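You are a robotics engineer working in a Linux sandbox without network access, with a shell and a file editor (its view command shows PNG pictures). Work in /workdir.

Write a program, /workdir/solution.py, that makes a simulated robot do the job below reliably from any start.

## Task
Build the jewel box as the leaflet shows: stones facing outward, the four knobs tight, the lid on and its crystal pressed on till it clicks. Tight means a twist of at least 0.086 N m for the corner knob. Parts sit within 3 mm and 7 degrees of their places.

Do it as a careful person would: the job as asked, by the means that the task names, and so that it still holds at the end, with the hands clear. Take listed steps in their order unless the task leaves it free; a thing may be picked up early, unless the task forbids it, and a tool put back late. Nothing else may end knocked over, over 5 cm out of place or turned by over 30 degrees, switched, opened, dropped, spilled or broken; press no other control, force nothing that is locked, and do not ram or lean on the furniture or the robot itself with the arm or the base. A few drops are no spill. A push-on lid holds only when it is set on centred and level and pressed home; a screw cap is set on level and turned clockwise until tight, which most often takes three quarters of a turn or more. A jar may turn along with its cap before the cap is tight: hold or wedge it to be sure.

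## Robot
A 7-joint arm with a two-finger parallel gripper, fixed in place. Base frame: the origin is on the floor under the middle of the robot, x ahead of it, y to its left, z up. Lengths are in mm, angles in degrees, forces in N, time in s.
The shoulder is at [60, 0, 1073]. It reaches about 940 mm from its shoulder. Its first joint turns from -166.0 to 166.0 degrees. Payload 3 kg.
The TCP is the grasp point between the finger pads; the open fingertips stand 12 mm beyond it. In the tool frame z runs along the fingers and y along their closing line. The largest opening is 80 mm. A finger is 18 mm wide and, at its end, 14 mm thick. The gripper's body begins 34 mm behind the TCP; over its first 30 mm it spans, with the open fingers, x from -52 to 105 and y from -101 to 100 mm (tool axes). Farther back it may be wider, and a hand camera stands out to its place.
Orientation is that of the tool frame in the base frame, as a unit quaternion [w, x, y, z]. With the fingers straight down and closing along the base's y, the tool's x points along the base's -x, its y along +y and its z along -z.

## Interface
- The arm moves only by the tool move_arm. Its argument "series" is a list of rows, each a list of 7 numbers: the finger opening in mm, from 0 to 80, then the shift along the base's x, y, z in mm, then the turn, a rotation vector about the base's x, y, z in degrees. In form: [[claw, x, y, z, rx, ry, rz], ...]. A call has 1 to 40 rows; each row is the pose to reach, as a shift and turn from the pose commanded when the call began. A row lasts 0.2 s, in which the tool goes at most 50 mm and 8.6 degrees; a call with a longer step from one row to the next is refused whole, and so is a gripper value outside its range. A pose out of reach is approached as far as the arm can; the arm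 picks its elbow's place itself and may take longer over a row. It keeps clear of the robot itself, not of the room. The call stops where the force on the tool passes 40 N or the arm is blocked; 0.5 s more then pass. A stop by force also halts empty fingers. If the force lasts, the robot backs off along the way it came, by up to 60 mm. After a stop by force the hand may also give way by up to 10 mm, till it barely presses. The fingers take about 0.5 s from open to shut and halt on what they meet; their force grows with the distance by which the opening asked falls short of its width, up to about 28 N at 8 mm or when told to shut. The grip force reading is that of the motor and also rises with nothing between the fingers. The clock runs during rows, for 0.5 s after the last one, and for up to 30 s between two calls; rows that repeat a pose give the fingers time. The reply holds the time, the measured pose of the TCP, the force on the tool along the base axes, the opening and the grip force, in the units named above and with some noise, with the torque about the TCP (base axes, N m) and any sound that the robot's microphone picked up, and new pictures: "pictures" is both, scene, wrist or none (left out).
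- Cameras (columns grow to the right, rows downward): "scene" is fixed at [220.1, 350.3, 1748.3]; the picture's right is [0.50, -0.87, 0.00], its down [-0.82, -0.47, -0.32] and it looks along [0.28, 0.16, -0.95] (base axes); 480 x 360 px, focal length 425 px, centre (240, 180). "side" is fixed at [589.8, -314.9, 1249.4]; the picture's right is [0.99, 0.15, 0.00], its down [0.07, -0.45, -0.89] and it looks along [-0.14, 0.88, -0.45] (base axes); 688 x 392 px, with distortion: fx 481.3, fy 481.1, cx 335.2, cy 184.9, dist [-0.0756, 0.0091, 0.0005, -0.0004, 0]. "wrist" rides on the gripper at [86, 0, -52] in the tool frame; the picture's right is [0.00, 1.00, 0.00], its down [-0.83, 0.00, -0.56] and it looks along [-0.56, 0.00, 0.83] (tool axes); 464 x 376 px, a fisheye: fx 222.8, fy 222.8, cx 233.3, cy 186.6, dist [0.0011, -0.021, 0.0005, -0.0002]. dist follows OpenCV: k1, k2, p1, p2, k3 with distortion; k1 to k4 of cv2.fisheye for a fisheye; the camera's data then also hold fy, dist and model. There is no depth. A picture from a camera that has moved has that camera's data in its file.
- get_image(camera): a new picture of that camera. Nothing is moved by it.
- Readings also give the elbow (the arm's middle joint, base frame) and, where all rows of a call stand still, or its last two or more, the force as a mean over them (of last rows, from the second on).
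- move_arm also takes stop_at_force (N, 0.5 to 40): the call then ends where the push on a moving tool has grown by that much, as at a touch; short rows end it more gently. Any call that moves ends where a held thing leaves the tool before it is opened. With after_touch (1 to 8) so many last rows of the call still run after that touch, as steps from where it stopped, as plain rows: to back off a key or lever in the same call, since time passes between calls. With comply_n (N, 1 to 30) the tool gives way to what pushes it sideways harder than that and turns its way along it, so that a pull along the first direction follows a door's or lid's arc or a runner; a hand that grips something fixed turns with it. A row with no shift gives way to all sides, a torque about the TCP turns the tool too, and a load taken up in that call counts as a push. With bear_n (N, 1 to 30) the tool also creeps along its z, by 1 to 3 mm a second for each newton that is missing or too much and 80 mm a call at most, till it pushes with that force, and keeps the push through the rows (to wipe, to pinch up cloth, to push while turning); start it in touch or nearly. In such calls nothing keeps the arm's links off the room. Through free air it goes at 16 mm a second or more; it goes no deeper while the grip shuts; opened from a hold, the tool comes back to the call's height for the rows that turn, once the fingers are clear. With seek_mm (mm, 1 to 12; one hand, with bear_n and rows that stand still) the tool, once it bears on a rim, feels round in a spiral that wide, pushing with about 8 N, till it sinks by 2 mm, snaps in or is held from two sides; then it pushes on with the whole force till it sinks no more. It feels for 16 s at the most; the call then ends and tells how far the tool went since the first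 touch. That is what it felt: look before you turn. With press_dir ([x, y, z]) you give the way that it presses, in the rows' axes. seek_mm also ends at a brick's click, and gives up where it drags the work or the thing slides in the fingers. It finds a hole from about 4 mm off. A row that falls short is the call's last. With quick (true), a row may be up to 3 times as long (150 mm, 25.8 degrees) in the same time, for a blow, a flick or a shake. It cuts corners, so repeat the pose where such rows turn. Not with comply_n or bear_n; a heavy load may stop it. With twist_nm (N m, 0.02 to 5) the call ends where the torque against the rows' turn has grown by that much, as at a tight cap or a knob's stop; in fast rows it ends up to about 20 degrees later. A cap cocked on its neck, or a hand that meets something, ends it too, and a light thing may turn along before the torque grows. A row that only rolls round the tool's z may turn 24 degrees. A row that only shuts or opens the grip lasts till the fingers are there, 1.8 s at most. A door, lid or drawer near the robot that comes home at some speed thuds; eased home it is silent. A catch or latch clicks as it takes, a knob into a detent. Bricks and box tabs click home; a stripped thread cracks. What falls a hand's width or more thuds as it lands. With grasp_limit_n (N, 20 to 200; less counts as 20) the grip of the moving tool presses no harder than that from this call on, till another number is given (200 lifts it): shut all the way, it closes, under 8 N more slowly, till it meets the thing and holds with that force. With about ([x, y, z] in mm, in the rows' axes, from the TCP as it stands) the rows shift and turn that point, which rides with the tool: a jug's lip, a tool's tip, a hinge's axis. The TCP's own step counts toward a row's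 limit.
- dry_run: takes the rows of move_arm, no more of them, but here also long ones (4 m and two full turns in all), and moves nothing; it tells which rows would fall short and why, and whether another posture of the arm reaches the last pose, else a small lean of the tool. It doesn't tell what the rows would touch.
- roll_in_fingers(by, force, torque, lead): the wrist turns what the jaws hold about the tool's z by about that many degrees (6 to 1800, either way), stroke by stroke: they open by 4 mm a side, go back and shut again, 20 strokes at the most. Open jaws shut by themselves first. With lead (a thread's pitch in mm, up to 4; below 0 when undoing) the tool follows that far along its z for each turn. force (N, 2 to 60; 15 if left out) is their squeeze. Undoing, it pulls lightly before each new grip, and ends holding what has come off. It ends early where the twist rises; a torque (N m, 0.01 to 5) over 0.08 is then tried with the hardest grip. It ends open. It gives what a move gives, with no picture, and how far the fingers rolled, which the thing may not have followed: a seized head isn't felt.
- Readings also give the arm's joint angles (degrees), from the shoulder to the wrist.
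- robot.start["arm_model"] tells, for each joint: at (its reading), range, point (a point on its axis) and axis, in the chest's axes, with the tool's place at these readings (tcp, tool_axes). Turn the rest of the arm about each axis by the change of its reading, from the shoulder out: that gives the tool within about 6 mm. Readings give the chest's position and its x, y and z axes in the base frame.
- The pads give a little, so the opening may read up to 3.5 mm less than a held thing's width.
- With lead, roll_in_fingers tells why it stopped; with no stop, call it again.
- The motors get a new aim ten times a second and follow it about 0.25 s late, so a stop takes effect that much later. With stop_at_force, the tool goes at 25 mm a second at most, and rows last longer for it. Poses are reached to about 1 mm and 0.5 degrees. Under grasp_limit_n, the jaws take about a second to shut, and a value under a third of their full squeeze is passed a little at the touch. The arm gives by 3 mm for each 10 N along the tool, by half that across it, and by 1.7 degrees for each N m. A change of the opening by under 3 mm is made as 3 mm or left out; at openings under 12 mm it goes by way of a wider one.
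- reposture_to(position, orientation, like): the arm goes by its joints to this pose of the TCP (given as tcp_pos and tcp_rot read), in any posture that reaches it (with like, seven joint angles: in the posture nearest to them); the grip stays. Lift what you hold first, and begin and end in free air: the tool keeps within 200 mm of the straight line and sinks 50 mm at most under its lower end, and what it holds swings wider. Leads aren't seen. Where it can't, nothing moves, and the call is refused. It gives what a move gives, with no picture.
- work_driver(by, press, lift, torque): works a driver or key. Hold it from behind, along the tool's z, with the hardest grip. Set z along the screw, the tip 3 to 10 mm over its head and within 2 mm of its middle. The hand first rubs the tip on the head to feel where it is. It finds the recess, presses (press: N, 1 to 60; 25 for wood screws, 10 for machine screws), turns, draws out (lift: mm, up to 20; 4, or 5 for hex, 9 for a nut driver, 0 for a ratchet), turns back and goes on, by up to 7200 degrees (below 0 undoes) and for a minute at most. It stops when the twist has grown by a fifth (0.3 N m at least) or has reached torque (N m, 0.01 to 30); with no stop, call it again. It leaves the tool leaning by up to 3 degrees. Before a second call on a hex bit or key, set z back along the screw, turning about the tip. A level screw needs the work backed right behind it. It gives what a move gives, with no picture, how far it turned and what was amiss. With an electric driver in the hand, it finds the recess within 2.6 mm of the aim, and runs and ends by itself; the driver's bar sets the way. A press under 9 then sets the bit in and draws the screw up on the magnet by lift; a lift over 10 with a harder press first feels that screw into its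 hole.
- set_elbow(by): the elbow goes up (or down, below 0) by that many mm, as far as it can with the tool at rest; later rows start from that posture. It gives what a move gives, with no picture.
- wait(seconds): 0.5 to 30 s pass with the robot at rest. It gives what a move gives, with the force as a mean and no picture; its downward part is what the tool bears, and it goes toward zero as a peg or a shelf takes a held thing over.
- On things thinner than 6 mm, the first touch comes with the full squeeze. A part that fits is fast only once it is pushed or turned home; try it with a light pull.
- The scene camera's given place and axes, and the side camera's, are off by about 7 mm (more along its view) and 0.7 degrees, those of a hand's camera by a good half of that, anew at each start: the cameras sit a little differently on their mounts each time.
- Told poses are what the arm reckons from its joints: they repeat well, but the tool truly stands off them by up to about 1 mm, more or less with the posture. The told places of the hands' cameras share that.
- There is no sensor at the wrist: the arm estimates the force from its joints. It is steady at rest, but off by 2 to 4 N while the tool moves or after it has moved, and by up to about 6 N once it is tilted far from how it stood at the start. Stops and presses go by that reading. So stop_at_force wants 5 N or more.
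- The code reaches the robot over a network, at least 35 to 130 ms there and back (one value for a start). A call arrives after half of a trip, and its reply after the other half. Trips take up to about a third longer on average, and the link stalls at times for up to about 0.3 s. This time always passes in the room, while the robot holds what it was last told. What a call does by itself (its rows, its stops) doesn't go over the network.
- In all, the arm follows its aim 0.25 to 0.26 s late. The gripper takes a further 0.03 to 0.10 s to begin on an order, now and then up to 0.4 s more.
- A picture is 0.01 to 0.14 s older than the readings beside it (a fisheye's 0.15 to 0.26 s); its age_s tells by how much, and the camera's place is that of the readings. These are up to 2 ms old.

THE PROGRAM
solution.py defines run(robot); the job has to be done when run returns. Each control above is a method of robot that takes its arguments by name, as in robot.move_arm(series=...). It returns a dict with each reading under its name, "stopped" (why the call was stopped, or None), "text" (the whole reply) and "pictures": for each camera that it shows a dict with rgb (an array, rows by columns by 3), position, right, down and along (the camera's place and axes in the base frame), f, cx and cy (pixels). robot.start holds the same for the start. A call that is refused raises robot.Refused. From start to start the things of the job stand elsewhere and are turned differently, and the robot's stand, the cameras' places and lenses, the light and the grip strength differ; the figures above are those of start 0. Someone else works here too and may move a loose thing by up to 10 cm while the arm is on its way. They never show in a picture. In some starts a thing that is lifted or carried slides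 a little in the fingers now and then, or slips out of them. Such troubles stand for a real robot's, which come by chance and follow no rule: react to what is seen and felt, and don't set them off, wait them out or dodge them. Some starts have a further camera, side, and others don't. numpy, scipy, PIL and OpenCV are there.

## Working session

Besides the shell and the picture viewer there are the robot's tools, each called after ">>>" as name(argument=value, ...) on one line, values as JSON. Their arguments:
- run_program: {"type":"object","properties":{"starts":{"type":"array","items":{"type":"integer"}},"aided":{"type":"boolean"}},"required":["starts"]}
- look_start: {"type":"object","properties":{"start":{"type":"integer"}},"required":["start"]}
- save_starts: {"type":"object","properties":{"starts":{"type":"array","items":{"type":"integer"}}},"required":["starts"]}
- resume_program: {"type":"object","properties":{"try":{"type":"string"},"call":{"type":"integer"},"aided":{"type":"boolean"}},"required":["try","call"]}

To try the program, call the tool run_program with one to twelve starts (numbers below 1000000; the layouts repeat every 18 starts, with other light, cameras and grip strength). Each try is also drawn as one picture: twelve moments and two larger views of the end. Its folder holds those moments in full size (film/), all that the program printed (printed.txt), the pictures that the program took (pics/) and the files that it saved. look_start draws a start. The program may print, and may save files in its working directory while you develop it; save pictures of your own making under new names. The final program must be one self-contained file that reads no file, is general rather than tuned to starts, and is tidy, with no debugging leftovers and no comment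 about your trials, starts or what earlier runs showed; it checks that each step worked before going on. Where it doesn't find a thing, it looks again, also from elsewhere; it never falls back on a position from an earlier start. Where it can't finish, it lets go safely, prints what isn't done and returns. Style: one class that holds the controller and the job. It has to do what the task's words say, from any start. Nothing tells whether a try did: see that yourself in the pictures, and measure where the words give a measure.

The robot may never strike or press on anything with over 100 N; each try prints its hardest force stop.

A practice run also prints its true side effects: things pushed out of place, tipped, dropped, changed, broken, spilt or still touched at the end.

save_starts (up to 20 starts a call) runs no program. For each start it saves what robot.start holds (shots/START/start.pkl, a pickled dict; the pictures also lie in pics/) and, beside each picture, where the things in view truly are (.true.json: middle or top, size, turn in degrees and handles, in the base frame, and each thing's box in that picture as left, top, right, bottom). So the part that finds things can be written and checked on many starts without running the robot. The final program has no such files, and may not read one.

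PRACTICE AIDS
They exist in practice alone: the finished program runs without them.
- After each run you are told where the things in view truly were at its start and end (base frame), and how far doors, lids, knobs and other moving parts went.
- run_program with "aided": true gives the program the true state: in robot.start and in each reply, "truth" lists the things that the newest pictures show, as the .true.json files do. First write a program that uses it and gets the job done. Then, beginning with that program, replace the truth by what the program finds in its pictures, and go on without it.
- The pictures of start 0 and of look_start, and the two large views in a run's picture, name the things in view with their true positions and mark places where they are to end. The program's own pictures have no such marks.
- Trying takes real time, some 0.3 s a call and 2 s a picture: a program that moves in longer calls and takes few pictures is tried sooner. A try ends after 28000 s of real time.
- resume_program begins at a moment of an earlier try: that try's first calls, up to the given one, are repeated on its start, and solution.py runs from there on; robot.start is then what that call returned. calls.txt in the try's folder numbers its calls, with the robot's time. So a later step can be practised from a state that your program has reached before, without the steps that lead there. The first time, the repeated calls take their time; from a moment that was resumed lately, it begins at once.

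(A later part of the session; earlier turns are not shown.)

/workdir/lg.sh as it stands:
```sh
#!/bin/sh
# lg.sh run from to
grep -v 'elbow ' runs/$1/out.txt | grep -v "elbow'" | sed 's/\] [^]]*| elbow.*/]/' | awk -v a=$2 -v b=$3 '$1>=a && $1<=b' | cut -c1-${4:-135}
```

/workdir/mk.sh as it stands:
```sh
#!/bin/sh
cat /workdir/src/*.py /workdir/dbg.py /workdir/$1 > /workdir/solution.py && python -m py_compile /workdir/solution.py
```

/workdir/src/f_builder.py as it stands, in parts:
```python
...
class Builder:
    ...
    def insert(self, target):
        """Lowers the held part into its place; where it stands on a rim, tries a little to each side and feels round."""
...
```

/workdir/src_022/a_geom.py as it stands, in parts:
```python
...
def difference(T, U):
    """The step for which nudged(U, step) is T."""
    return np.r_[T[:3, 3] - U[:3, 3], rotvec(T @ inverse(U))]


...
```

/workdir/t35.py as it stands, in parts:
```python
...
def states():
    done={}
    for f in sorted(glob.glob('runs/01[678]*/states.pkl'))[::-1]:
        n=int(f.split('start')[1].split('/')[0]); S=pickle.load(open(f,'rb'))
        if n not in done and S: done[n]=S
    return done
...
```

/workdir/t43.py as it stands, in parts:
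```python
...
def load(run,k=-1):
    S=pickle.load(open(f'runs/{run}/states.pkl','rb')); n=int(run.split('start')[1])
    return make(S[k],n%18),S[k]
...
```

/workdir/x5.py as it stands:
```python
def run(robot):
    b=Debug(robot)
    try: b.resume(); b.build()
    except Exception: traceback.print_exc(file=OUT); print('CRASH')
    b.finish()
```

```bash
cd /workdir; cat src/c_with_search.py
```

```text
# ---------------------------------------------------------------- finding things

def brightness(view):
    return np.log(view.raw.mean(2) + 0.05)


def find_mat(views):
    """The dark rectangle on the lighter table, by its outline in the views."""
    cell, best = 12, (-np.inf, None)
    xs, ys = np.arange(-500, 1300, cell), np.arange(-1100, 1100, cell)
    offsets = lattice(*[np.arange(-40, 41) * cell] * 2)
    kernels = {}
    for yaw in range(0, 180, 3):
        out = (np.abs(offsets @ turn(Z, yaw)[:2, :2]) - MAT_SIZE / 2).max(1).reshape(81, 81)
        outer, inner = (out > 0) & (out < 30), (out < 0) & (out > -30)
        kernels[yaw] = np.float32(outer / outer.sum() - inner / inner.sum())
    for z in range(600, 901, 20):
        total, count = 0, 0.2
        for view in views:
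            pixels = project(view, lattice(xs, ys, [z])).reshape(len(xs), len(ys), 2)
            seen = in_picture(view, pixels)
            green = view.raw[..., 1] - view.raw[..., [0, 2]].mean(2)
            light = np.clip((brightness(view) - np.median(brightness(view))) * 2, -1, 1) * ramp(green, -0.01, 0.01)
            total, count = total + sample(light, pixels) * seen, count + seen
        for yaw, kernel in kernels.items():
            score = cv2.filter2D(np.float32(total / count), -1, kernel, borderType=cv2.BORDER_CONSTANT)
            i, j = np.unravel_index(score.argmax(), score.shape)
            if score[i, j] > best[0]:
                best = score[i, j], flat(xs[i], ys[j], z, yaw)
    score, T = best
    return make_thing("mat", T if T[:2, 1] @ T[:2, 3] > 0 else T @ turn(Z, 180)), score


def pattern(view):
    """The small dark and light marks in a view, apart from those on the hand."""
    smooth = cv2.GaussianBlur(brightness(view), (0, 0), 2)
    marks = np.clip(smooth - cv2.GaussianBlur(smooth, (0, 0), 12), -0.4, 0.2)
    return marks * make_scene([view], []).clear[0] if view.hand else marks


def find_leaflet(views, mat):
    """The leaflet behind the mat, by its pattern of dark drawings on white."""
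    drawings = [(x, y) for x in (-150, -50, 50, 150) for y in (142, 227)] + [(-150, 56), (-25, 62), (125, 62)]
    drawings += [(105, 45), (145, 45), (105, 80), (145, 80), (-25, 45)]
    gaps = [(x, y) for x in (-198, -104, -4, 96, 196) for y in (142, 227)] + [(x, 55) for x in (-195, -85, 40, 190)]
    gaps += [(-150, 98), (-75, 30), (25, 30), (65, 30), (-60, 100), (40, 100)]
    marks = apply(turn(X, 60), np.c_[drawings + gaps, np.zeros(len(drawings + gaps))])
    weights = np.r_[np.full(len(drawings), -1 / len(drawings)), np.full(len(gaps), 1 / len(gaps))]
    places = lattice(np.arange(-360, 361, 10), np.arange(150, 331, 6), [-MAT_THICKNESS])
    yaws = np.arange(-24, 25, 3)
    points = apply(mat.pose, np.array([apply(turn(Z, yaw), marks) for yaw in yaws])[:, None] + places[:, None])
    scores = sum(sample(pattern(view), project(view, points)) @ weights for view in views)
    i, j = np.unravel_index(scores.argmax(), scores.shape)
    return make_thing("leaflet", mat.pose @ flat(*places[j], yaws[i]) @ turn(X, 60))


def settle_leaflet(leaflet, views, mat):
    """Moves the leaflet to and fro, and turns it, until the views agree best on its drawings."""
    foot = flat(*leaflet.pose[:2, 3], mat.pose[2, 3] - MAT_THICKNESS, bearing(leaflet.pose[:3, 0]))
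    poses = [foot @ flat(0, y, 0, yaw) @ turn(X, 60) for y, yaw in lattice(range(-30, 31, 2), range(-7, 8))]
    sheet = lattice(range(-190, 191, 10), range(30, 270, 10), [0])
    points = np.array([apply(T, sheet) for T in poses])
    seen = np.array([sample(pattern(view), project(view, points)) for view in views])
    leaflet.pose = poses[(seen.sum(0) ** 2 - (seen ** 2).sum(0)).sum(1).argmax()]


def felt_gains(views, mat):
    """Colour gains that give the mat its usual grey-green."""
    points = apply(mat.pose, lattice(np.arange(-340, 341, 10), np.arange(-120, 121, 10), [0]))
    colours = []
    for view in views:
        pixels = project(view, points)
        colours.append(sample(view.raw, pixels[in_picture(view, pixels) & ~hidden(view, points, [])]))
    colours = np.vstack(colours) + 0.01
    return np.array([0.92, 1, 0.95]) / np.median(colours / colours[:, 1:2], axis=0)


def lying(kind, yaw, height):
    """A part on its side, with its middle at that height over the origin."""
    return flat(0, 0, height, yaw) @ turn(Y, 90) @ shift(*-SHAPES[kind].middle)


def rests(kind):
    """Ways in which a part may rest over a point of the mat, each with the (colour, height) cuts that show it."""
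    def standing(period, step, z=0):
        return [flat(0, 0, z, yaw) for yaw in range(0, period, step)]

    if kind == "post":
        return ([(T, ((GOLD, 10), (GOLD, 28), (GOLD, 44))) for T in standing(90, 30)]
                + [(lying(kind, yaw, 6), ((GOLD, 6),)) for yaw in range(0, 180, 15)])
    if kind in GEMS:
        colour = SHAPES[kind].solids[0].colour
        return [(shift(z=z - 9), ((colour, z),)) for z in (1, 9)]
    if kind in PLATES:
        colour = SHAPES[kind].solids[0].colour
        fallen = [shift(z=2) @ T @ turn(X, 90) @ shift(*-SHAPES[kind].middle) for T in standing(180, 9)]
        return ([(T, ((colour, 18), (colour, 36))) for T in standing(180, 4)] + [(T, ((colour, 2),)) for T in fallen])
    if kind == "frame":
        return [(T, ((GOLD, z + 5),)) for z in (0, 12) for T in standing(180, 6, z)]
    cuts = ((PURPLE, 7), (GOLD, 18)) if kind == "lid" else ((PINK, 21),)
    return [(T, cuts) for T in standing(180, 6)]


def stencil(thing, colour, height, cell):
    """Weights that reward the colour within a level cut through the thing and penalise it just outside."""
    reach = int((thing.shape.radius + 12) / cell)
    steps = np.arange(-reach, reach + 1) * cell
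    points = apply(inverse(thing.pose), lattice(steps, steps, [height]))
    depth = np.max([depth_inside(body, points) for body in thing.shape.solids if body.colour == colour], axis=0)
    inside = (depth > -0.5).reshape(len(steps), -1)
    gap = ndimage.distance_transform_edt(~inside) * cell
    around = (gap > cell) & (gap <= 12)
    return np.float32(inside / inside.sum() - around / around.sum())


@functools.lru_cache
def stencils(kind, cell):
    return [(T, {cut: stencil(make_thing(kind, T), *cut, cell) for cut in cuts}) for T, cuts in rests(kind)]


def search(kind, scene, mat, near=None, span=130, count=4, cell=3.0):
    """Rough poses where the views agree on the part's colours, best first, near a point or all over the table."""
    if near is None:
        xs, ys = np.arange(-480, 560, cell), np.arange(-290, 290, cell)
    else:
        xs, ys = (c + np.arange(-span, span, cell) for c in apply(inverse(mat.pose), near)[:2])
    masks = [clear.astype(np.float32) for clear in scene.clear]

    @functools.lru_cache
    def evidence(colour, height):
        points, total, seen = apply(mat.pose, lattice(xs, ys, [height])), 0, 0.3
        for view, mask in zip(scene.views, masks):
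            values = sample(np.dstack([view.maps[..., colour] * mask, mask]), project(view, points))
            total, seen = total + values[:, 0], seen + values[:, 1]
        return (total / seen).reshape(len(xs), len(ys)) ** 2

    options = stencils(kind, cell)
    scores = np.array([np.mean([cv2.filter2D(evidence(*cut), -1, kernel, borderType=cv2.BORDER_CONSTANT)
                                for cut, kernel in kernels.items()], axis=0) for _, kernels in options])
    best = scores.max(0)
    peaks = np.argwhere((best == ndimage.maximum_filter(best, 7)) & (best > 0.02))
    peaks = sorted(peaks, key=lambda p: -best[tuple(p)])[:count]
    return [mat.pose @ shift(xs[i], ys[j]) @ options[scores[:, i, j].argmax()][0] for i, j in peaks]


def make_scene(views, known):
    """Views with, for each, the known things and the hand as it should show them, and the pixels clear of them."""
    depths, colours = zip(*(render(view, [*known, *view.hand]) for view in views))
    clear = [view.lit & ~ndimage.maximum_filter(np.isfinite(depth), 5) for view, depth in zip(views, depths)]
    return Record(views=views, known=known, depths=depths, colours=colours, clear=clear)


def likeness(thing, scene):
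    """How well the thing's colours fill its outline in the views without spilling over it, from 0 to 1.

    A colour that a known thing behind it has as well tells nothing.
    """
    hit, area = 0.0, 10.0
    for view, behind, backdrop, clear in zip(scene.views, scene.depths, scene.colours, scene.clear):
        depth, colour = render(view, [thing])
        x, y, w, h = cv2.boundingRect(np.isfinite(depth).view(np.uint8))
        if w:
            window = np.s_[max(y - 6, 0):y + h + 6, max(x - 6, 0):x + w + 6]
            depth, colour, maps = depth[window], colour[window], view.maps[window]
            shown = (depth < behind[window] + 4) & view.lit[window]
            telling = (colour != backdrop[window])[shown]
            weight = np.where(telling & (colour[shown] != WHITE), 1, 0.1)
            around = (cv2.dilate(shown.view(np.uint8), np.ones((11, 11))) > 0) & ~shown & clear[window]
            own = maps[around][:, list({body.colour for body in thing.shape.solids} - {WHITE})]
            hit += (maps[shown, colour[shown]] * telling * (depth[shown] < behind[window][shown] - 4)) @ weight
            area += weight.sum() + own.max(1, initial=0).sum()
    return float(hit / area)


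def exposure(thing, scene):
    """The share of the thing that the most telling of the views shows."""
    points = apply(thing.pose, thing.shape.cloud[::3])
    return max(np.mean(in_picture(view, project(view, points)) & ~hidden(view, points, scene.known)) for view in scene.views)


def gem_poses(kind, centre):
    """A knob or crystal on its foot, its head or any facet, or leaning, each with how unlikely that is."""
    ways = [(0, 360, 0), (180, 360, 0), (90, 15, 0), (118, 20, 0.005), (150, 30, 0.015), (55, 30, 0.007), (25, 45, 0.04)]
    return [(flat(*centre, yaw) @ turn(Y, lean) @ shift(*-SHAPES[kind].middle), doubt)
            for lean, step, doubt in ways for yaw in range(0, 360, step)]


LEVEL, ANY_WAY = (9, 9, 0.01, 0.01, 0.01, 9), (9, 9, 9, 4, 4, 9)


def levelled(T):
    """The pose after the least turn that brings one of its axes upright."""
    return aligned(T, max(np.vstack([np.eye(3), -np.eye(3)]), key=lambda axis: T[2, :3] @ axis), Z)


def rested(kind, T, mat):
    """The nearest pose in which the part rests level on the mat, the table or the base, or the frame on its bars."""
    form = SHAPES[kind]
    T = levelled(T @ shift(*form.middle)) @ shift(*-form.middle)
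    above = apply(T, form.points)[:, 2].min() - ground(mat, apply(T, form.middle))
    if kind != "base" and mat.base and (np.abs(apply(inverse(mat.base.pose) @ T, form.middle)[:2]) < (68, 53)).all():
        above -= FLOOR + 6 * (np.abs(apply(inverse(mat.base.pose) @ T, form.middle)[:2]) < (46, 38)).all()
    return shift(z=(12 if kind == "frame" and above > 6 else 0) - above) @ T


def best_of(things):
    return max(things, key=lambda thing: thing.score, default=None)


def scored(kind, T, scene, freedom=None, reaches=(7, 5, 4, 3, 2, 2), doubt=0.0):
    """The part fitted to a scene's views from a rough pose, with its likeness less the doubt as score."""
    thing = make_thing(kind, T)
    if freedom:
        fit(thing, scene.views, scene.known, freedom, reaches)
    thing.score, thing.doubt = likeness(thing, scene) - doubt, doubt
    return thing


def refined(kind, T, scene, mat):
    """The part's most likely pose near a rough one; resting level counts as likelier than leaning."""
    if kind in GEMS:
        thing = scored(kind, T, scene, (9, 9, 9, 0.01, 0.01, 0.01))
        for _ in range(2):
            ways = [scored(kind, U, scene, doubt=doubt) for U, doubt in gem_poses(kind, middle(thing))]
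            ways.sort(key=lambda way: -way.score)
            thing = best_of([scored(kind, way.pose, scene, (3, 3, 3, 0.01, 0.01, 3), (3, 2, 2), way.doubt)
                             for way in ways[:4]])
        return thing
    yaws = {"post": (0, 30, 60), "base": (0, 90)}.get(kind, (0,))
    starts = [T @ turn(Z, yaw) for yaw in yaws] if abs(T[2, 2]) > 0.9 else [T]
    level = best_of([scored(kind, rested(kind, U, mat), scene, LEVEL) for U in starts])
    perched = [raised(level.pose, by) for by in (6, 13) if kind in PLATES]
    return best_of([level, *(scored(kind, U, scene, ANY_WAY, doubt=0.025) for U in (level.pose, T, *perched))])


def locate(kind, guesses, scene, mat):
    """The part at the best of the guessed poses, or None where the views show none like it."""
    best = best_of([refined(kind, T, scene, mat) for T in guesses])
    return best if best and best.score > 0.25 else None


def facing(scene, thing, points, normal):
    """The views that face some points of the thing unhindered, each with the pixels of those points."""
    points, normal = apply(thing.pose, points), thing.pose[:3, :3] @ normal
    for view in scene.views:
        pixels = project(view, points)
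        seen = in_picture(view, pixels) & ~hidden(view, points, scene.known)
        if unit(view.eye[:3, 3] - points.mean(0)) @ normal > 0.2 and seen.mean() > 0.7:
            yield view, pixels


def groove_turn(post, scene):
    """By how much to turn an upright post's pose so that its grooves lie toward +x and +y; None if unclear."""
    notches = []
    for yaw in range(0, 360, 90):
        points = apply(flat(0, 0, POST_HEIGHT, yaw), lattice([7.2, 8.4], [-6.2, 0, 6.2], [0]))
        contrasts = []
        for view, pixels in facing(scene, post, points, Z):
            left, centre, right = sample(view.rgb, pixels).reshape(2, 3, 3).mean(0)
            change = min(np.linalg.norm(centre - left), np.linalg.norm(centre - right))
            contrasts.append(change / (np.linalg.norm(left + right) / 2 + 0.05))
        notches.append(np.mean(contrasts or [0]))
    pairs = np.array(notches) + np.roll(notches, -1)
    return 90 * pairs.argmax() if np.diff(np.sort(pairs))[-1] > 0.1 else None


def stones_turn(panel, scene):
    """By how much to turn a panel's pose so that its pink middle stone faces -y; None if unclear."""
    votes = [-side * (sample(view.maps, pixels)[:, PINK].mean() - 0.25) for side in (-1, 1)
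             for view, pixels in facing(scene, panel, lattice([-4, 0, 4], [3 * side], [25, 28, 31]), side * Y)]
    return 180 * (sum(votes) < 0) if abs(sum(votes)) > 0.2 else None


def notch_side(divider, scene):
    """The direction from a divider's foot to its head as its notch shows it; zero if unclear."""
    height, votes = divider.shape.size[2], []
    for side in (-1, 1):
        points = lattice([-6, 0, 6], [1.5 * side], [6, 10, 14, height - 14, height - 10, height - 6])
        for view, pixels in facing(scene, divider, points, side * Y):
            left, centre, right = sample(view.rgb, pixels).reshape(3, 2, 3, 3).mean(2)
            foot, head = np.linalg.norm((left + right) / 2 - centre, axis=1)
            votes.append((head - foot) / (head + foot + 0.05) * (1 if "long" in divider.kind else -1))
    return divider.pose[:3, 2] * np.sign(sum(votes)) * (abs(sum(votes)) > 0.3)
```

```bash
cd /workdir; sh mk.sh x5.py
```

```text
(no output)
```

>>> run_program(starts=[5400,5401,5402,5403,5404,5406,5411,5412,5415,5417])

```text
start 5400: the program ran to its end; ended at 1887 s after 455 calls; force stops 0; side effects: none; picture: runs/024_start5400/film.png
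truly, at the start (base frame, mm): marble base middle [531.0, 544.0, 791.0], turned -145.0 degrees; corner post middle [613.0, 471.0, 776.0], turned 47.0 degrees; corner post middle [562.0, 353.0, 776.0], turned 106.0 degrees; corner post middle [476.0, 423.0, 776.0], turned -133.0 degrees; corner post middle [742.0, 240.0, 750.0], turned 171.0 degrees; long panel middle [283.0, 572.0, 776.0], turned -44.0 degrees; short panel middle [249.0, 731.0, 776.0], turned -44.0 degrees; long panel middle [345.0, 637.0, 776.0], turned -44.0 degrees; short panel middle [311.0, 796.0, 776.0], turned -44.0 degrees; long divider middle [408.0, 701.0, 770.0], turned -44.0 degrees; short divider middle [186.0, 667.0, 770.0], turned -44.0 degrees; jewel box lid middle [373.0, 446.0, 762.0], turned -64.0 degrees; top frame middle [726.0, 378.0, 763.0], turned -44.0 degrees; corner knob middle [634.0, 317.0, 758.0], turned 12.0 degrees; corner knob middle [677.0, 290.0, 758.0], turned -36.0 degrees; corner knob middle [463.0, 290.0, 750.0], turned 106.0 degrees
truly, at the end (base frame, mm): marble base middle [526.0, 535.0, 791.0], turned -150.0 degrees; corner post middle [554.0, 599.0, 793.0], turned -151.0 degrees; corner post middle [499.0, 472.0, 793.0], turned 30.0 degrees; corner post middle [458.0, 543.0, 793.0], turned -60.0 degrees; corner post middle [595.0, 528.0, 793.0], turned 121.0 degrees; long panel middle [506.0, 571.0, 793.0], turned -149.0 degrees; short panel middle [479.0, 508.0, 793.0], turned -60.0 degrees; long panel middle [547.0, 500.0, 793.0], turned 30.0 degrees; short panel middle [575.0, 564.0, 793.0], turned 120.0 degrees; long divider middle [527.0, 536.0, 787.0], turned -150.0 degrees; short divider middle [526.0, 536.0, 787.0], turned -60.0 degrees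; jewel box lid middle [527.0, 536.0, 836.0], turned -150.0 degrees; top frame middle [526.0, 536.0, 824.0], turned -150.0 degrees; corner knob middle [499.0, 472.0, 837.0], turned -48.0 degrees; corner knob middle [554.0, 599.0, 837.0], turned 29.0 degrees; corner knob middle [595.0, 528.0, 837.0], turned 138.0 degrees
The jewel box is built.
time 1887.0 4336

start 5401: the program ran to its end; ended at 1643 s after 391 calls; force stops 0; side effects: none; picture: runs/024_start5401/film.png
truly, at the start (base frame, mm): marble base middle [429.0, 350.0, 791.0], turned -42.0 degrees; corner post middle [555.0, 250.0, 776.0], turned 107.0 degrees; corner post middle [600.0, 29.0, 776.0], turned 48.0 degrees; corner post middle [404.0, 95.0, 776.0], turned -161.0 degrees; corner post middle [497.0, 89.0, 776.0], turned 95.0 degrees; long panel middle [193.0, 335.0, 776.0], turned -42.0 degrees; short panel middle [153.0, 493.0, 776.0], turned -42.0 degrees; long panel middle [253.0, 402.0, 776.0], turned -42.0 degrees; short panel middle [214.0, 559.0, 776.0], turned -42.0 degrees; long divider middle [314.0, 468.0, 770.0], turned -42.0 degrees; short divider middle [93.0, 426.0, 770.0], turned -42.0 degrees; jewel box lid middle [307.0, 264.0, 762.0], turned -57.0 degrees; top frame middle [642.0, 157.0, 763.0], turned -42.0 degrees; corner knob middle [383.0, 215.0, 758.0], turned -130.0 degrees; corner knob middle [566.0, 326.0, 758.0], turned -104.0 degrees; corner knob middle [561.0, -9.0, 758.0], turned 170.0 degrees
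truly, at the end (base frame, mm): marble base middle [429.0, 349.0, 791.0], turned -42.0 degrees; corner post middle [498.0, 342.0, 793.0], turned 138.0 degrees; corner post middle [443.0, 281.0, 793.0], turned 49.0 degrees; corner post middle [415.0, 417.0, 793.0], turned -132.0 degrees; corner post middle [360.0, 355.0, 793.0], turned -41.0 degrees; long panel middle [456.0, 379.0, 793.0], turned 138.0 degrees; short panel middle [387.0, 386.0, 793.0], turned -132.0 degrees; long panel middle [402.0, 318.0, 793.0], turned -42.0 degrees; short panel middle [471.0, 312.0, 793.0], turned 48.0 degrees; long divider middle [429.0, 349.0, 787.0], turned -42.0 degrees; short divider middle [429.0, 349.0, 787.0], turned -132.0 degrees; jewel box lid middle [430.0, 349.0, 836.0], turned -41.0 degrees; top frame middle [430.0, 349.0, 824.0], turned -42.0 degrees; corner knob middle [414.0, 417.0, 837.0], turned -180.0 degrees; corner knob middle [360.0, 355.0, 837.0], turned -103.0 degrees; corner knob middle [443.0, 281.0, 837.0], turned -69.0 degrees
The jewel box is built.
time 1643.4 3856

start 5402: the program ran to its end; ended at 2048 s after 511 calls; force stops 0; side effects: none; picture: runs/024_start5402/film.png
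truly, at the start (base frame, mm): marble base middle [321.0, 473.0, 791.0], turned -44.0 degrees; corner post middle [468.0, 114.0, 776.0], turned -144.0 degrees; corner post middle [439.0, 316.0, 776.0], turned -111.0 degrees; corner post middle [473.0, 405.0, 776.0], turned -141.0 degrees; corner post middle [460.0, 165.0, 776.0], turned 49.0 degrees; long panel middle [84.0, 465.0, 776.0], turned -44.0 degrees; short panel middle [50.0, 624.0, 776.0], turned -44.0 degrees; long panel middle [147.0, 530.0, 776.0], turned -44.0 degrees; short panel middle [112.0, 688.0, 776.0], turned -44.0 degrees; long divider middle [209.0, 595.0, 770.0], turned -44.0 degrees; short divider middle [-13.0, 559.0, 770.0], turned -44.0 degrees; jewel box lid middle [212.0, 324.0, 762.0], turned 46.0 degrees; top frame middle [528.0, 272.0, 763.0], turned -44.0 degrees; corner knob middle [255.0, 208.0, 749.0], turned -42.0 degrees; corner knob middle [472.0, 462.0, 749.0], turned 150.0 degrees; corner knob middle [319.0, 151.0, 749.0], turned -40.0 degrees
truly, at the end (base frame, mm): marble base middle [325.0, 465.0, 791.0], turned -46.0 degrees; corner post middle [334.0, 396.0, 793.0], turned 44.0 degrees; corner post middle [315.0, 534.0, 793.0], turned -136.0 degrees; corner post middle [393.0, 453.0, 793.0], turned 134.0 degrees; corner post middle [257.0, 477.0, 793.0], turned -46.0 degrees; long panel middle [354.0, 493.0, 793.0], turned 134.0 degrees; short panel middle [286.0, 505.0, 793.0], turned -136.0 degrees; long panel middle [295.0, 437.0, 793.0], turned -46.0 degrees; short panel middle [363.0, 425.0, 793.0], turned 44.0 degrees; long divider middle [324.0, 465.0, 787.0], turned -46.0 degrees; short divider middle [325.0, 465.0, 787.0], turned -136.0 degrees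; jewel box lid middle [325.0, 466.0, 836.0], turned 134.0 degrees; top frame middle [325.0, 465.0, 824.0], turned -46.0 degrees; corner knob middle [334.0, 396.0, 837.0], turned 80.0 degrees; corner knob middle [315.0, 534.0, 837.0], turned 102.0 degrees; corner knob middle [256.0, 477.0, 837.0], turned 135.0 degrees
The jewel box is built.
time 2048.4 4512

start 5403: the program ran to its end; ended at 1687 s after 398 calls; force stops 0; side effects: none; picture: runs/024_start5403/film.png
truly, at the start (base frame, mm): marble base middle [496.0, 458.0, 791.0], turned -44.0 degrees; corner post middle [656.0, 170.0, 776.0], turned 41.0 degrees; corner post middle [618.0, 501.0, 768.0], turned 18.0 degrees; corner post middle [598.0, 252.0, 776.0], turned 53.0 degrees; corner post middle [326.0, 399.0, 776.0], turned 37.0 degrees; long panel middle [259.0, 450.0, 776.0], turned -44.0 degrees; short panel middle [224.0, 608.0, 776.0], turned -44.0 degrees; long panel middle [321.0, 515.0, 776.0], turned -44.0 degrees; short panel middle [286.0, 673.0, 776.0], turned -44.0 degrees; long divider middle [384.0, 580.0, 770.0], turned -44.0 degrees; short divider middle [161.0, 543.0, 770.0], turned -44.0 degrees; jewel box lid middle [388.0, 293.0, 762.0], turned 96.0 degrees; top frame middle [703.0, 259.0, 763.0], turned -44.0 degrees; corner knob middle [565.0, 511.0, 750.0], turned 135.0 degrees; corner knob middle [646.0, 131.0, 758.0], turned -38.0 degrees; corner knob middle [535.0, 245.0, 758.0], turned 151.0 degrees
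truly, at the end (base frame, mm): marble base middle [495.0, 459.0, 791.0], turned -43.0 degrees; corner post middle [508.0, 391.0, 793.0], turned 48.0 degrees; corner post middle [564.0, 451.0, 793.0], turned 136.0 degrees; corner post middle [426.0, 468.0, 793.0], turned -43.0 degrees; corner post middle [482.0, 528.0, 793.0], turned -133.0 degrees; long panel middle [523.0, 490.0, 793.0], turned 137.0 degrees; short panel middle [454.0, 498.0, 793.0], turned -132.0 degrees; long panel middle [467.0, 430.0, 793.0], turned -43.0 degrees; short panel middle [535.0, 421.0, 793.0], turned 47.0 degrees; long divider middle [495.0, 460.0, 787.0], turned -43.0 degrees; short divider middle [495.0, 460.0, 787.0], turned -133.0 degrees; jewel box lid middle [495.0, 460.0, 836.0], turned -43.0 degrees; top frame middle [495.0, 459.0, 824.0], turned -43.0 degrees; corner knob middle [426.0, 468.0, 837.0], turned -155.0 degrees; corner knob middle [508.0, 391.0, 837.0], turned -134.0 degrees; corner knob middle [564.0, 451.0, 837.0], turned 145.0 degrees
The jewel box is built.
time 1687.4 3993

start 5404: the program ran to its end; ended at 1840 s after 461 calls; force stops 0; side effects: none; picture: runs/024_start5404/film.png
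truly, at the start (base frame, mm): marble base middle [289.0, 462.0, 791.0], turned 43.0 degrees; corner post middle [387.0, 131.0, 776.0], turned -71.0 degrees; corner post middle [224.0, 324.0, 776.0], turned 74.0 degrees; corner post middle [98.0, 525.0, 776.0], turned -171.0 degrees; corner post middle [436.0, 423.0, 776.0], turned -9.0 degrees; long panel middle [48.0, 515.0, 776.0], turned -48.0 degrees; short panel middle [25.0, 675.0, 776.0], turned -48.0 degrees; long panel middle [115.0, 575.0, 776.0], turned -48.0 degrees; short panel middle [92.0, 735.0, 776.0], turned -48.0 degrees; long divider middle [182.0, 635.0, 770.0], turned -48.0 degrees; short divider middle [-42.0, 615.0, 770.0], turned -48.0 degrees; jewel box lid middle [173.0, 405.0, 762.0], turned -48.0 degrees; top frame middle [477.0, 291.0, 763.0], turned -48.0 degrees; corner knob middle [316.0, 575.0, 758.0], turned 147.0 degrees; corner knob middle [300.0, 200.0, 758.0], turned 82.0 degrees; corner knob middle [509.0, 389.0, 750.0], turned 101.0 degrees
truly, at the end (base frame, mm): marble base middle [283.0, 465.0, 791.0], turned 44.0 degrees; corner post middle [352.0, 475.0, 793.0], turned 135.0 degrees; corner post middle [295.0, 534.0, 793.0], turned -136.0 degrees; corner post middle [272.0, 397.0, 793.0], turned 44.0 degrees; corner post middle [215.0, 456.0, 793.0], turned -46.0 degrees; long panel middle [255.0, 494.0, 793.0], turned -136.0 degrees; short panel middle [243.0, 426.0, 793.0], turned -46.0 degrees; long panel middle [311.0, 436.0, 793.0], turned 44.0 degrees; short panel middle [323.0, 504.0, 793.0], turned 134.0 degrees; long divider middle [283.0, 465.0, 787.0], turned -136.0 degrees; short divider middle [283.0, 465.0, 787.0], turned -45.0 degrees; jewel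 box lid middle [284.0, 466.0, 836.0], turned 44.0 degrees; top frame middle [284.0, 465.0, 824.0], turned -136.0 degrees; corner knob middle [295.0, 534.0, 837.0], turned -125.0 degrees; corner knob middle [352.0, 475.0, 837.0], turned 109.0 degrees; corner knob middle [215.0, 456.0, 837.0], turned -171.0 degrees
Setback: the frame slipped out of the fingers.
The jewel box is built.
time 1839.7 4103

start 5406: the program ran to its end; ended at 1299 s after 364 calls; force stops 5, the hardest at 53 N; side effects: none; picture: runs/024_start5406/film.png
truly, at the start (base frame, mm): marble base middle [394.0, 573.0, 791.0], turned -51.0 degrees; corner post middle [230.0, 550.0, 776.0], turned -173.0 degrees; corner post middle [516.0, 484.0, 776.0], turned -171.0 degrees; corner post middle [413.0, 260.0, 776.0], turned -80.0 degrees; corner post middle [300.0, 523.0, 776.0], turned 7.0 degrees; long panel middle [158.0, 553.0, 776.0], turned -46.0 degrees; short panel middle [129.0, 712.0, 776.0], turned -46.0 degrees; long panel middle [223.0, 615.0, 776.0], turned -46.0 degrees; short panel middle [194.0, 775.0, 776.0], turned -46.0 degrees; long divider middle [288.0, 677.0, 770.0], turned -46.0 degrees; short divider middle [64.0, 650.0, 770.0], turned -46.0 degrees; jewel box lid middle [297.0, 354.0, 762.0], turned -106.0 degrees; top frame middle [594.0, 343.0, 763.0], turned -46.0 degrees; corner knob middle [177.0, 452.0, 750.0], turned 29.0 degrees; corner knob middle [508.0, 304.0, 758.0], turned -10.0 degrees; corner knob middle [333.0, 671.0, 758.0], turned -102.0 degrees
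truly, at the end (base frame, mm): marble base middle [320.0, 523.0, 791.0], turned -94.0 degrees; corner post middle [365.0, 575.0, 793.0], turned 175.0 degrees; corner post middle [274.0, 470.0, 793.0], turned -4.0 degrees; corner post middle [356.0, 464.0, 793.0], turned 87.0 degrees; corner post middle [283.0, 582.0, 793.0], turned -95.0 degrees; long panel middle [279.0, 526.0, 793.0], turned -95.0 degrees; short panel middle [315.0, 467.0, 793.0], turned -5.0 degrees; long panel middle [361.0, 520.0, 793.0], turned 86.0 degrees; short panel middle [323.0, 578.0, 793.0], turned 176.0 degrees; long divider middle [320.0, 524.0, 787.0], turned -94.0 degrees; short divider middle [321.0, 523.0, 787.0], turned 175.0 degrees; jewel box lid middle [297.0, 354.0, 762.0], turned -106.0 degrees; top frame middle [319.0, 523.0, 824.0], turned -95.0 degrees; corner knob middle [177.0, 452.0, 750.0], turned 29.0 degrees; corner knob middle [508.0, 304.0, 758.0], turned -10.0 degrees; corner knob middle [283.0, 582.0, 837.0], turned 110.0 degrees
Setback: the post slipped out of the fingers.
Setback: the post slipped out of the fingers.
Setback: the knob has come off its rod.
Setback: the knob slipped out of the fingers.
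Setback: the arm stopped on its way: stopped in row 8: the force on the tool passed its limit at 40 N (the readings are from after the stop); the commanded pose is now the measured one.
Setback: the arm stopped on its way: stopped in row 5: the force on the tool passed its limit at 47 N (the readings are from after the stop); the commanded pose is now the measured one.
Setback: the arm stopped on its way: stopped in row 5: the force on the tool passed its limit at 52 N (the readings are from after the stop); the commanded pose is now the measured one.
Setback: the arm stopped on its way: stopped in row 5: the force on the tool passed its limit at 53 N (the readings are from after the stop); the commanded pose is now the measured one.
Not done: knob, knob, knob, lid, crystal.
time 1299.2 3032

start 5411: the program ran to its end; ended at 1677 s after 405 calls; force stops 0; side effects: none; picture: runs/024_start5411/film.png
truly, at the start (base frame, mm): marble base middle [368.0, 435.0, 791.0], turned -43.0 degrees; corner post middle [511.0, 100.0, 776.0], turned -63.0 degrees; corner post middle [477.0, 184.0, 776.0], turned 105.0 degrees; corner post middle [312.0, 581.0, 776.0], turned 163.0 degrees; corner post middle [434.0, 90.0, 776.0], turned 144.0 degrees; long panel middle [132.0, 424.0, 776.0], turned -43.0 degrees; short panel middle [94.0, 582.0, 776.0], turned -43.0 degrees; long panel middle [193.0, 490.0, 776.0], turned -43.0 degrees; short panel middle [156.0, 648.0, 776.0], turned -43.0 degrees; long divider middle [255.0, 555.0, 770.0], turned -43.0 degrees; short divider middle [33.0, 516.0, 770.0], turned -43.0 degrees; jewel box lid middle [174.0, 313.0, 761.0], turned 50.0 degrees; top frame middle [579.0, 239.0, 763.0], turned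 -43.0 degrees; corner knob middle [367.0, 239.0, 758.0], turned -88.0 degrees; corner knob middle [240.0, 283.0, 758.0], turned -4.0 degrees; corner knob middle [567.0, 122.0, 758.0], turned -89.0 degrees
truly, at the end (base frame, mm): marble base middle [368.0, 432.0, 791.0], turned -45.0 degrees; corner post middle [378.0, 364.0, 793.0], turned 46.0 degrees; corner post middle [358.0, 501.0, 793.0], turned -135.0 degrees; corner post middle [436.0, 421.0, 793.0], turned 135.0 degrees; corner post middle [300.0, 444.0, 793.0], turned -45.0 degrees; long panel middle [397.0, 462.0, 793.0], turned 134.0 degrees; short panel middle [329.0, 473.0, 793.0], turned -135.0 degrees; long panel middle [339.0, 404.0, 793.0], turned -46.0 degrees; short panel middle [407.0, 393.0, 793.0], turned 44.0 degrees; long divider middle [368.0, 432.0, 787.0], turned -46.0 degrees; short divider middle [368.0, 432.0, 787.0], turned -135.0 degrees; jewel box lid middle [368.0, 432.0, 836.0], turned -45.0 degrees; top frame middle [368.0, 433.0, 824.0], turned -45.0 degrees; corner knob middle [436.0, 421.0, 837.0], turned 35.0 degrees; corner knob middle [378.0, 364.0, 837.0], turned -19.0 degrees; corner knob middle [299.0, 443.0, 837.0], turned -53.0 degrees
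Setback: the post slipped out of the fingers.
The jewel box is built.
time 1677.1 3940

start 5412: the program ran to its end; ended at 1712 s after 414 calls; force stops 0; side effects: none; picture: runs/024_start5412/film.png
truly, at the start (base frame, mm): marble base middle [534.0, 509.0, 791.0], turned -125.0 degrees; corner post middle [476.0, 224.0, 776.0], turned -171.0 degrees; corner post middle [472.0, 352.0, 776.0], turned -56.0 degrees; corner post middle [486.0, 615.0, 776.0], turned 1.0 degrees; corner post middle [349.0, 335.0, 768.0], turned 127.0 degrees; long panel middle [283.0, 481.0, 776.0], turned -45.0 degrees; short panel middle [251.0, 640.0, 776.0], turned -45.0 degrees; long panel middle [346.0, 545.0, 776.0], turned -45.0 degrees; short panel middle [315.0, 704.0, 776.0], turned -45.0 degrees; long divider middle [410.0, 608.0, 770.0], turned -45.0 degrees; short divider middle [187.0, 576.0, 770.0], turned -45.0 degrees; jewel box lid middle [401.0, 407.0, 762.0], turned -9.0 degrees; top frame middle [723.0, 281.0, 763.0], turned -45.0 degrees; corner knob middle [624.0, 101.0, 758.0], turned -9.0 degrees; corner knob middle [426.0, 531.0, 758.0], turned -121.0 degrees; corner knob middle [583.0, 258.0, 758.0], turned -81.0 degrees
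truly, at the end (base frame, mm): marble base middle [535.0, 506.0, 791.0], turned -123.0 degrees; corner post middle [600.0, 531.0, 793.0], turned 147.0 degrees; corner post middle [470.0, 482.0, 793.0], turned -34.0 degrees; corner post middle [531.0, 575.0, 793.0], turned -123.0 degrees; corner post middle [539.0, 437.0, 793.0], turned 57.0 degrees; long panel middle [501.0, 529.0, 793.0], turned -123.0 degrees; short panel middle [505.0, 459.0, 793.0], turned -33.0 degrees; long panel middle [570.0, 483.0, 793.0], turned 57.0 degrees; short panel middle [565.0, 553.0, 793.0], turned 147.0 degrees; long divider middle [535.0, 506.0, 787.0], turned -124.0 degrees; short divider middle [535.0, 506.0, 787.0], turned -33.0 degrees; jewel box lid middle [536.0, 508.0, 836.0], turned 57.0 degrees; top frame middle [536.0, 507.0, 824.0], turned -123.0 degrees; corner knob middle [600.0, 530.0, 837.0], turned -92.0 degrees; corner knob middle [539.0, 437.0, 837.0], turned -18.0 degrees; corner knob middle [470.0, 482.0, 837.0], turned -165.0 degrees
The jewel box is built.
time 1712.0 3778

start 5415: the program ran to its end; ended at 1757 s after 433 calls; force stops 0; side effects: none; picture: runs/024_start5415/film.png
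truly, at the start (base frame, mm): marble base middle [454.0, 575.0, 791.0], turned -132.0 degrees; corner post middle [597.0, 526.0, 768.0], turned 86.0 degrees; corner post middle [499.0, 247.0, 776.0], turned 153.0 degrees; corner post middle [341.0, 744.0, 776.0], turned -170.0 degrees; corner post middle [458.0, 270.0, 776.0], turned 120.0 degrees; long panel middle [187.0, 566.0, 776.0], turned -46.0 degrees; short panel middle [157.0, 726.0, 776.0], turned -46.0 degrees; long panel middle [252.0, 629.0, 776.0], turned -46.0 degrees; short panel middle [222.0, 789.0, 776.0], turned -46.0 degrees; long divider middle [316.0, 692.0, 770.0], turned -46.0 degrees; short divider middle [93.0, 663.0, 770.0], turned -46.0 degrees; jewel box lid middle [318.0, 411.0, 762.0], turned -134.0 degrees; top frame middle [625.0, 361.0, 763.0], turned -46.0 degrees; corner knob middle [480.0, 342.0, 758.0], turned 42.0 degrees; corner knob middle [511.0, 451.0, 758.0], turned -172.0 degrees; corner knob middle [682.0, 429.0, 750.0], turned -68.0 degrees
truly, at the end (base frame, mm): marble base middle [451.0, 571.0, 791.0], turned -128.0 degrees; corner post middle [518.0, 590.0, 793.0], turned 142.0 degrees; corner post middle [450.0, 502.0, 793.0], turned 53.0 degrees; corner post middle [453.0, 640.0, 793.0], turned -127.0 degrees; corner post middle [385.0, 552.0, 793.0], turned -38.0 degrees; long panel middle [419.0, 596.0, 793.0], turned -128.0 degrees; short panel middle [417.0, 527.0, 793.0], turned -38.0 degrees; long panel middle [484.0, 546.0, 793.0], turned 52.0 degrees; short panel middle [485.0, 616.0, 793.0], turned 142.0 degrees; long divider middle [452.0, 571.0, 787.0], turned -127.0 degrees; short divider middle [451.0, 571.0, 787.0], turned -38.0 degrees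; jewel box lid middle [451.0, 571.0, 836.0], turned -127.0 degrees; top frame middle [452.0, 571.0, 824.0], turned -127.0 degrees; corner knob middle [450.0, 501.0, 837.0], turned -88.0 degrees; corner knob middle [453.0, 640.0, 837.0], turned 148.0 degrees; corner knob middle [518.0, 590.0, 837.0], turned -113.0 degrees
The jewel box is built.
time 1756.8 3819

start 5417: the program ran to its end; ended at 1714 s after 404 calls; force stops 0; side effects: none; picture: runs/024_start5417/film.png
truly, at the start (base frame, mm): marble base middle [343.0, 520.0, 791.0], turned -45.0 degrees; corner post middle [518.0, 473.0, 768.0], turned 176.0 degrees; corner post middle [83.0, 491.0, 776.0], turned -121.0 degrees; corner post middle [485.0, 430.0, 776.0], turned 15.0 degrees; corner post middle [283.0, 646.0, 776.0], turned 140.0 degrees; long panel middle [106.0, 516.0, 776.0], turned -45.0 degrees; short panel middle [74.0, 675.0, 776.0], turned -45.0 degrees; long panel middle [170.0, 580.0, 776.0], turned -45.0 degrees; short panel middle [138.0, 739.0, 776.0], turned -45.0 degrees; long divider middle [233.0, 644.0, 770.0], turned -45.0 degrees; short divider middle [10.0, 612.0, 770.0], turned -45.0 degrees; jewel box lid middle [174.0, 371.0, 761.0], turned 162.0 degrees; top frame middle [547.0, 316.0, 763.0], turned -45.0 degrees; corner knob middle [299.0, 401.0, 758.0], turned 117.0 degrees; corner knob middle [500.0, 522.0, 751.0], turned 62.0 degrees; corner knob middle [483.0, 265.0, 758.0], turned -96.0 degrees
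truly, at the end (base frame, mm): marble base middle [341.0, 517.0, 791.0], turned -43.0 degrees; corner post middle [273.0, 525.0, 793.0], turned -43.0 degrees; corner post middle [355.0, 449.0, 793.0], turned 47.0 degrees; corner post middle [328.0, 585.0, 793.0], turned -133.0 degrees; corner post middle [410.0, 510.0, 793.0], turned 137.0 degrees; long panel middle [369.0, 548.0, 793.0], turned 137.0 degrees; short panel middle [300.0, 555.0, 793.0], turned -133.0 degrees; long panel middle [314.0, 488.0, 793.0], turned -43.0 degrees; short panel middle [383.0, 480.0, 793.0], turned 48.0 degrees; long divider middle [341.0, 518.0, 787.0], turned -43.0 degrees; short divider middle [342.0, 518.0, 787.0], turned -133.0 degrees; jewel box lid middle [340.0, 518.0, 836.0], turned 137.0 degrees; top frame middle [341.0, 517.0, 824.0], turned -43.0 degrees; corner knob middle [410.0, 509.0, 837.0], turned -113.0 degrees; corner knob middle [272.0, 525.0, 837.0], turned -66.0 degrees; corner knob middle [328.0, 585.0, 837.0], turned -103.0 degrees
Setback: the crystal is no longer where it was seen.
The jewel box is built.
time 1713.9 4141
```

```bash
cd /workdir; sh lg.sh 024_start5406 0 5000 250 | grep -v -E '^ *[0-9]+ (plan 0|grip 0)' | awk '$1>=880' | cut -c1-250
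```

```text
 881 lower 5.87 [ 0.1 -0.3 -0.2] [-1.8  0.9  0.5] 
 895 roll 150.00 None 846.60  
 963 roll 1150.00 None 845.20  
1026 roll 852.00 the twist at the wrist rose to the torque asked for 844.30  
1042 roll 56.00 the twist at the wrist rose to the torque asked for 844.30  
1049 probe -0.69 
1058 base 0.65 0.60 0.38 [-0.7 -0.1  0.2] 
1058 verify 0.77 [-0.8 -0.7  1.5  0.  -0.2 -0.3] 
1058 == knob:12 t 2366 
1076 seen knob True 0.83 moved 2 at [463.3 370.7 758.7] tilt 0 
1076 plan 2.78 
1082 pre 0.75 1.00 [-0.   0.  -0.1] 
1086 shut 18.00 18.60 -0.41 
1092 base 0.70 0.65 0.44 [-0.5 -0.2 -0.3] 
1097 lower 6.21 [ 0.1 -0.4 -0.1] [-0.6 -0.9  2.2] 
1104 roll 150.00 None 846.70  
1173 roll 1180.00 None 844.30  
1239 roll 881.00 None 842.60  
1248 !! the jaws are shut, and hold nothing None [394.2 503.4 858.8] [-1.1  1.9  0.3] [ 36.5  28.5  20.4 114.8 -15.2  39.6 -34.4] [] 
1248 roll 0.00 the jaws are shut, and hold nothing 858.80  
1248 SETBACK the knob has come off its rod [394.2 503.4 858.8] [ 36.5  28.5  20.4 114.8 -15.2  39.6 -34.4] w: [219.0, 152.8, 1314.0] | chest position: [0.1, 0.1, 1072.8] | chest axes: [[1.0, 0.0, 0.0], [0.0, 1.0, 0.0], [0.0, 0.0, 1.0]] | fingers roll
1250 == knob:12 t 2909 
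1262 seen knob True 0.76 moved 6 at [393.8 498.7 837.8] tilt 55 
1262 regrasp 4.46 55.00 [14. 41.] 0 
1271 pre 0.89 0.93 [ 0.6 -0.2  0.1] 
1275 shut 18.00 18.80 0.42 
1281 !! stopped in row 17: the force on the tool passed its limit at 49 N (the readings are from after the stop); the commanded pose is now the measured one None [280.6 466.5 859.4] [ 2.4 -1.4  5.5] [ 68.5  22.5 -12.7 122.3  41.9  59.1   4.3] [] 
1281 SETBACK the knob slipped out of the fingers [280.6 466.5 859.4] [ 68.5  22.5 -12.7 122.3  41.9  59.1   4.3] -0.0003, 1.0]] | stops so far: 1, the hardest at 49 N | stopped in row 17: the force on the tool passed its limit at 49 N (the readings a
1285 == knob:12 t 2986 
1287 !! stopped in row 8: the force on the tool passed its limit at 40 N (the readings are from after the stop); the commanded pose is now the measured one None [278.9 468.9 838.8] [-0.7  0.7  0.6] [ 82.6  19.6 -17.2 132.4  19.4  31.3  47.2] [] 
1287 SETBACK the arm stopped on its way: stopped in row 8: the force on the tool passed its limit at 40 N (the readings are from after the stop); the commanded pose is now the measured one [278.9 468.9 838.8] [ 82.6  19.6 -17.2 132.4  19.4  31.3  47.
1289 == knob:12 t 2994 
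1290 !! stopped in row 5: the force on the tool passed its limit at 47 N (the readings are from after the stop); the commanded pose is now the measured one None [280.2 468.7 839.2] [-1.2  0.2  2.7] [ 83.6  19.4 -17.7 133.3  13.4  29.2  54.7] [] 
1290 SETBACK the arm stopped on its way: stopped in row 5: the force on the tool passed its limit at 47 N (the readings are from after the stop); the commanded pose is now the measured one [280.2 468.7 839.2] [ 83.6  19.4 -17.7 133.3  13.4  29.2  54.
1292 == knob:12 t 3008 
1294 !! stopped in row 5: the force on the tool passed its limit at 52 N (the readings are from after the stop); the commanded pose is now the measured one None [279.7 469.5 838.7] [-1.1  1.3  0.8] [ 82.5  19.3 -16.5 133.5  12.1  28.6  56.2] [] 
1294 SETBACK the arm stopped on its way: stopped in row 5: the force on the tool passed its limit at 52 N (the readings are from after the stop); the commanded pose is now the measured one [279.7 469.5 838.7] [ 82.5  19.3 -16.5 133.5  12.1  28.6  56.
1296 == knob:12 t 3021 
1297 !! stopped in row 5: the force on the tool passed its limit at 53 N (the readings are from after the stop); the commanded pose is now the measured one None [280.2 468.4 839.2] [ 0.1 -0.2  0.5] [ 81.8  19.1 -15.9 133.5  10.1  28.7  57.8] [] 
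1297 SETBACK the arm stopped on its way: stopped in row 5: the force on the tool passed its limit at 53 N (the readings are from after the stop); the commanded pose is now the measured one [280.2 468.4 839.2] [ 81.8  19.1 -15.9 133.5  10.1  28.7  57.
```

View /workdir/runs/024_start5406/film.png

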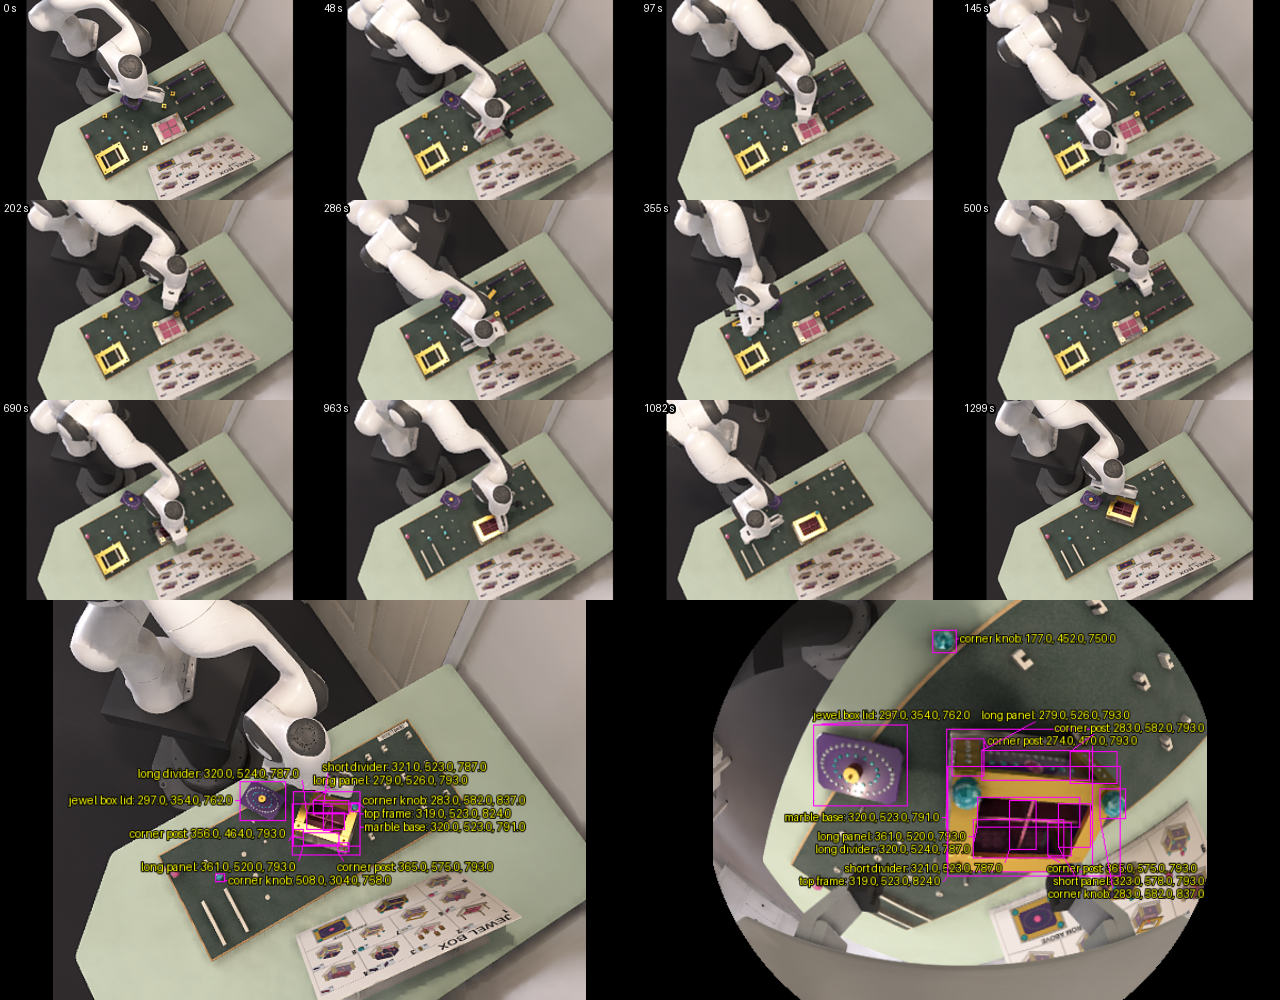

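```bash
cd /workdir; awk '$2>=1095 && $2<=1252' runs/024_start5406/calls.txt | tr '\n' ';'; echo; for r in runs/024_start*; do echo $r; awk '$2=="=="{step=$3} step ~ /knob|lid|crys/ && ($2=="FINDBASE"){printf " FB@%s",step} step ~ /knob/ && $2=="roll"{printf " %d",$3} $2=="probe" && step ~ /knob/{printf " p%.1f;",$3} END{print ""}' $r/out.txt; done; python - <<'E'
import pickle,numpy as np,sys
sys.path.insert(0,'/workdir')
from t43 import *
for n in (5400,5402,5404,5411,5415,5406):
    S=pickle.load(open(f'runs/024_start{n}/states.pkl','rb'))
    prev=S[0]['parts'][0][1]; out=[]
    for s in S:
        T=s['parts'][0][1]; d=difference(T,prev)
        if np.abs(d).max()>1.5: out.append((s['step'],d[[0,1,5]].round(1).tolist()))
        prev=T
    print(n,out)
E
```

```text
337 1096.8 s move_arm;338 1104.3 s roll_in_fingers;339 1172.8 s roll_in_fingers;340 1239.1 s roll_in_fingers;341 1242.6 s move_arm;342 1244.7 s move_arm;343 1247.7 s roll_in_fingers;344 1249.6 s move_arm;345 1250.9 s move_arm;
runs/024_start5400
 150 1110 904 2 p-0.3; 150 1080 949 1 p-0.5; 150 1090 929 2 p-0.3; FB@knob:13 150 1190 826 1 p-0.3;
runs/024_start5401
 150 1150 852 2 p0.1; 150 1010 996 23 p0.4; 150 1120 852 2 p-0.1; 150 1090 904 42 p-0.1;
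runs/024_start5402
 150 1000 900 115 2 p-0.7; FB@knob:12 150 980 1006 2 p-0.8; 150 990 1027 0 p-0.7; FB@knob:13 150 1140 852 2 p-0.6;
runs/024_start5403
 150 1180 826 2 p0.8; 150 1160 842 1 p0.2; 150 1090 904 2 p0.2; 150 1190 826 1 p0.2;
runs/024_start5404
 150 1130 852 2 p0.7; 150 1090 929 2 p0.8; FB@knob:12 150 1130 880 33 p0.9; 150 1010 1006 2 p0.7;
runs/024_start5406
 150 1150 852 56 p-0.7; 150 1180 881 0
runs/024_start5411
 150 1200 801 2 p0.5; 150 1010 996 2 p0.5; 150 1180 826 27 p0.5; 150 1150 852 2 p0.1; FB@knob:14
runs/024_start5412
 150 1090 905 1 p1.4; 150 1180 801 1 p1.2; 150 1120 859 2 p1.2; 150 1170 852 2 p1.2;
runs/024_start5415
 150 1080 919 2 p0.3; 150 990 1006 2 p-0.0; FB@knob:12 150 1130 852 2 p0.2; 150 1110 911 1 p0.1;
runs/024_start5417
 150 1010 981 2 p0.3; 150 980 1032 18 p0.6; 150 980 1032 2 p0.7; 150 1010 900 87 17 p0.5;
5400 [(14, [-4.8, -8.0, -4.9])]
5402 [(12, [0.6, -0.4, -1.8]), (13, [3.5, -3.5, -1.9]), (14, [-0.9, -4.0, 2.2])]
5404 [(13, [-6.8, 2.8, 1.7])]
5411 [(15, [-1.5, -3.8, -1.9])]
5415 [(13, [-2.6, -4.5, 3.6])]
5406 []
```

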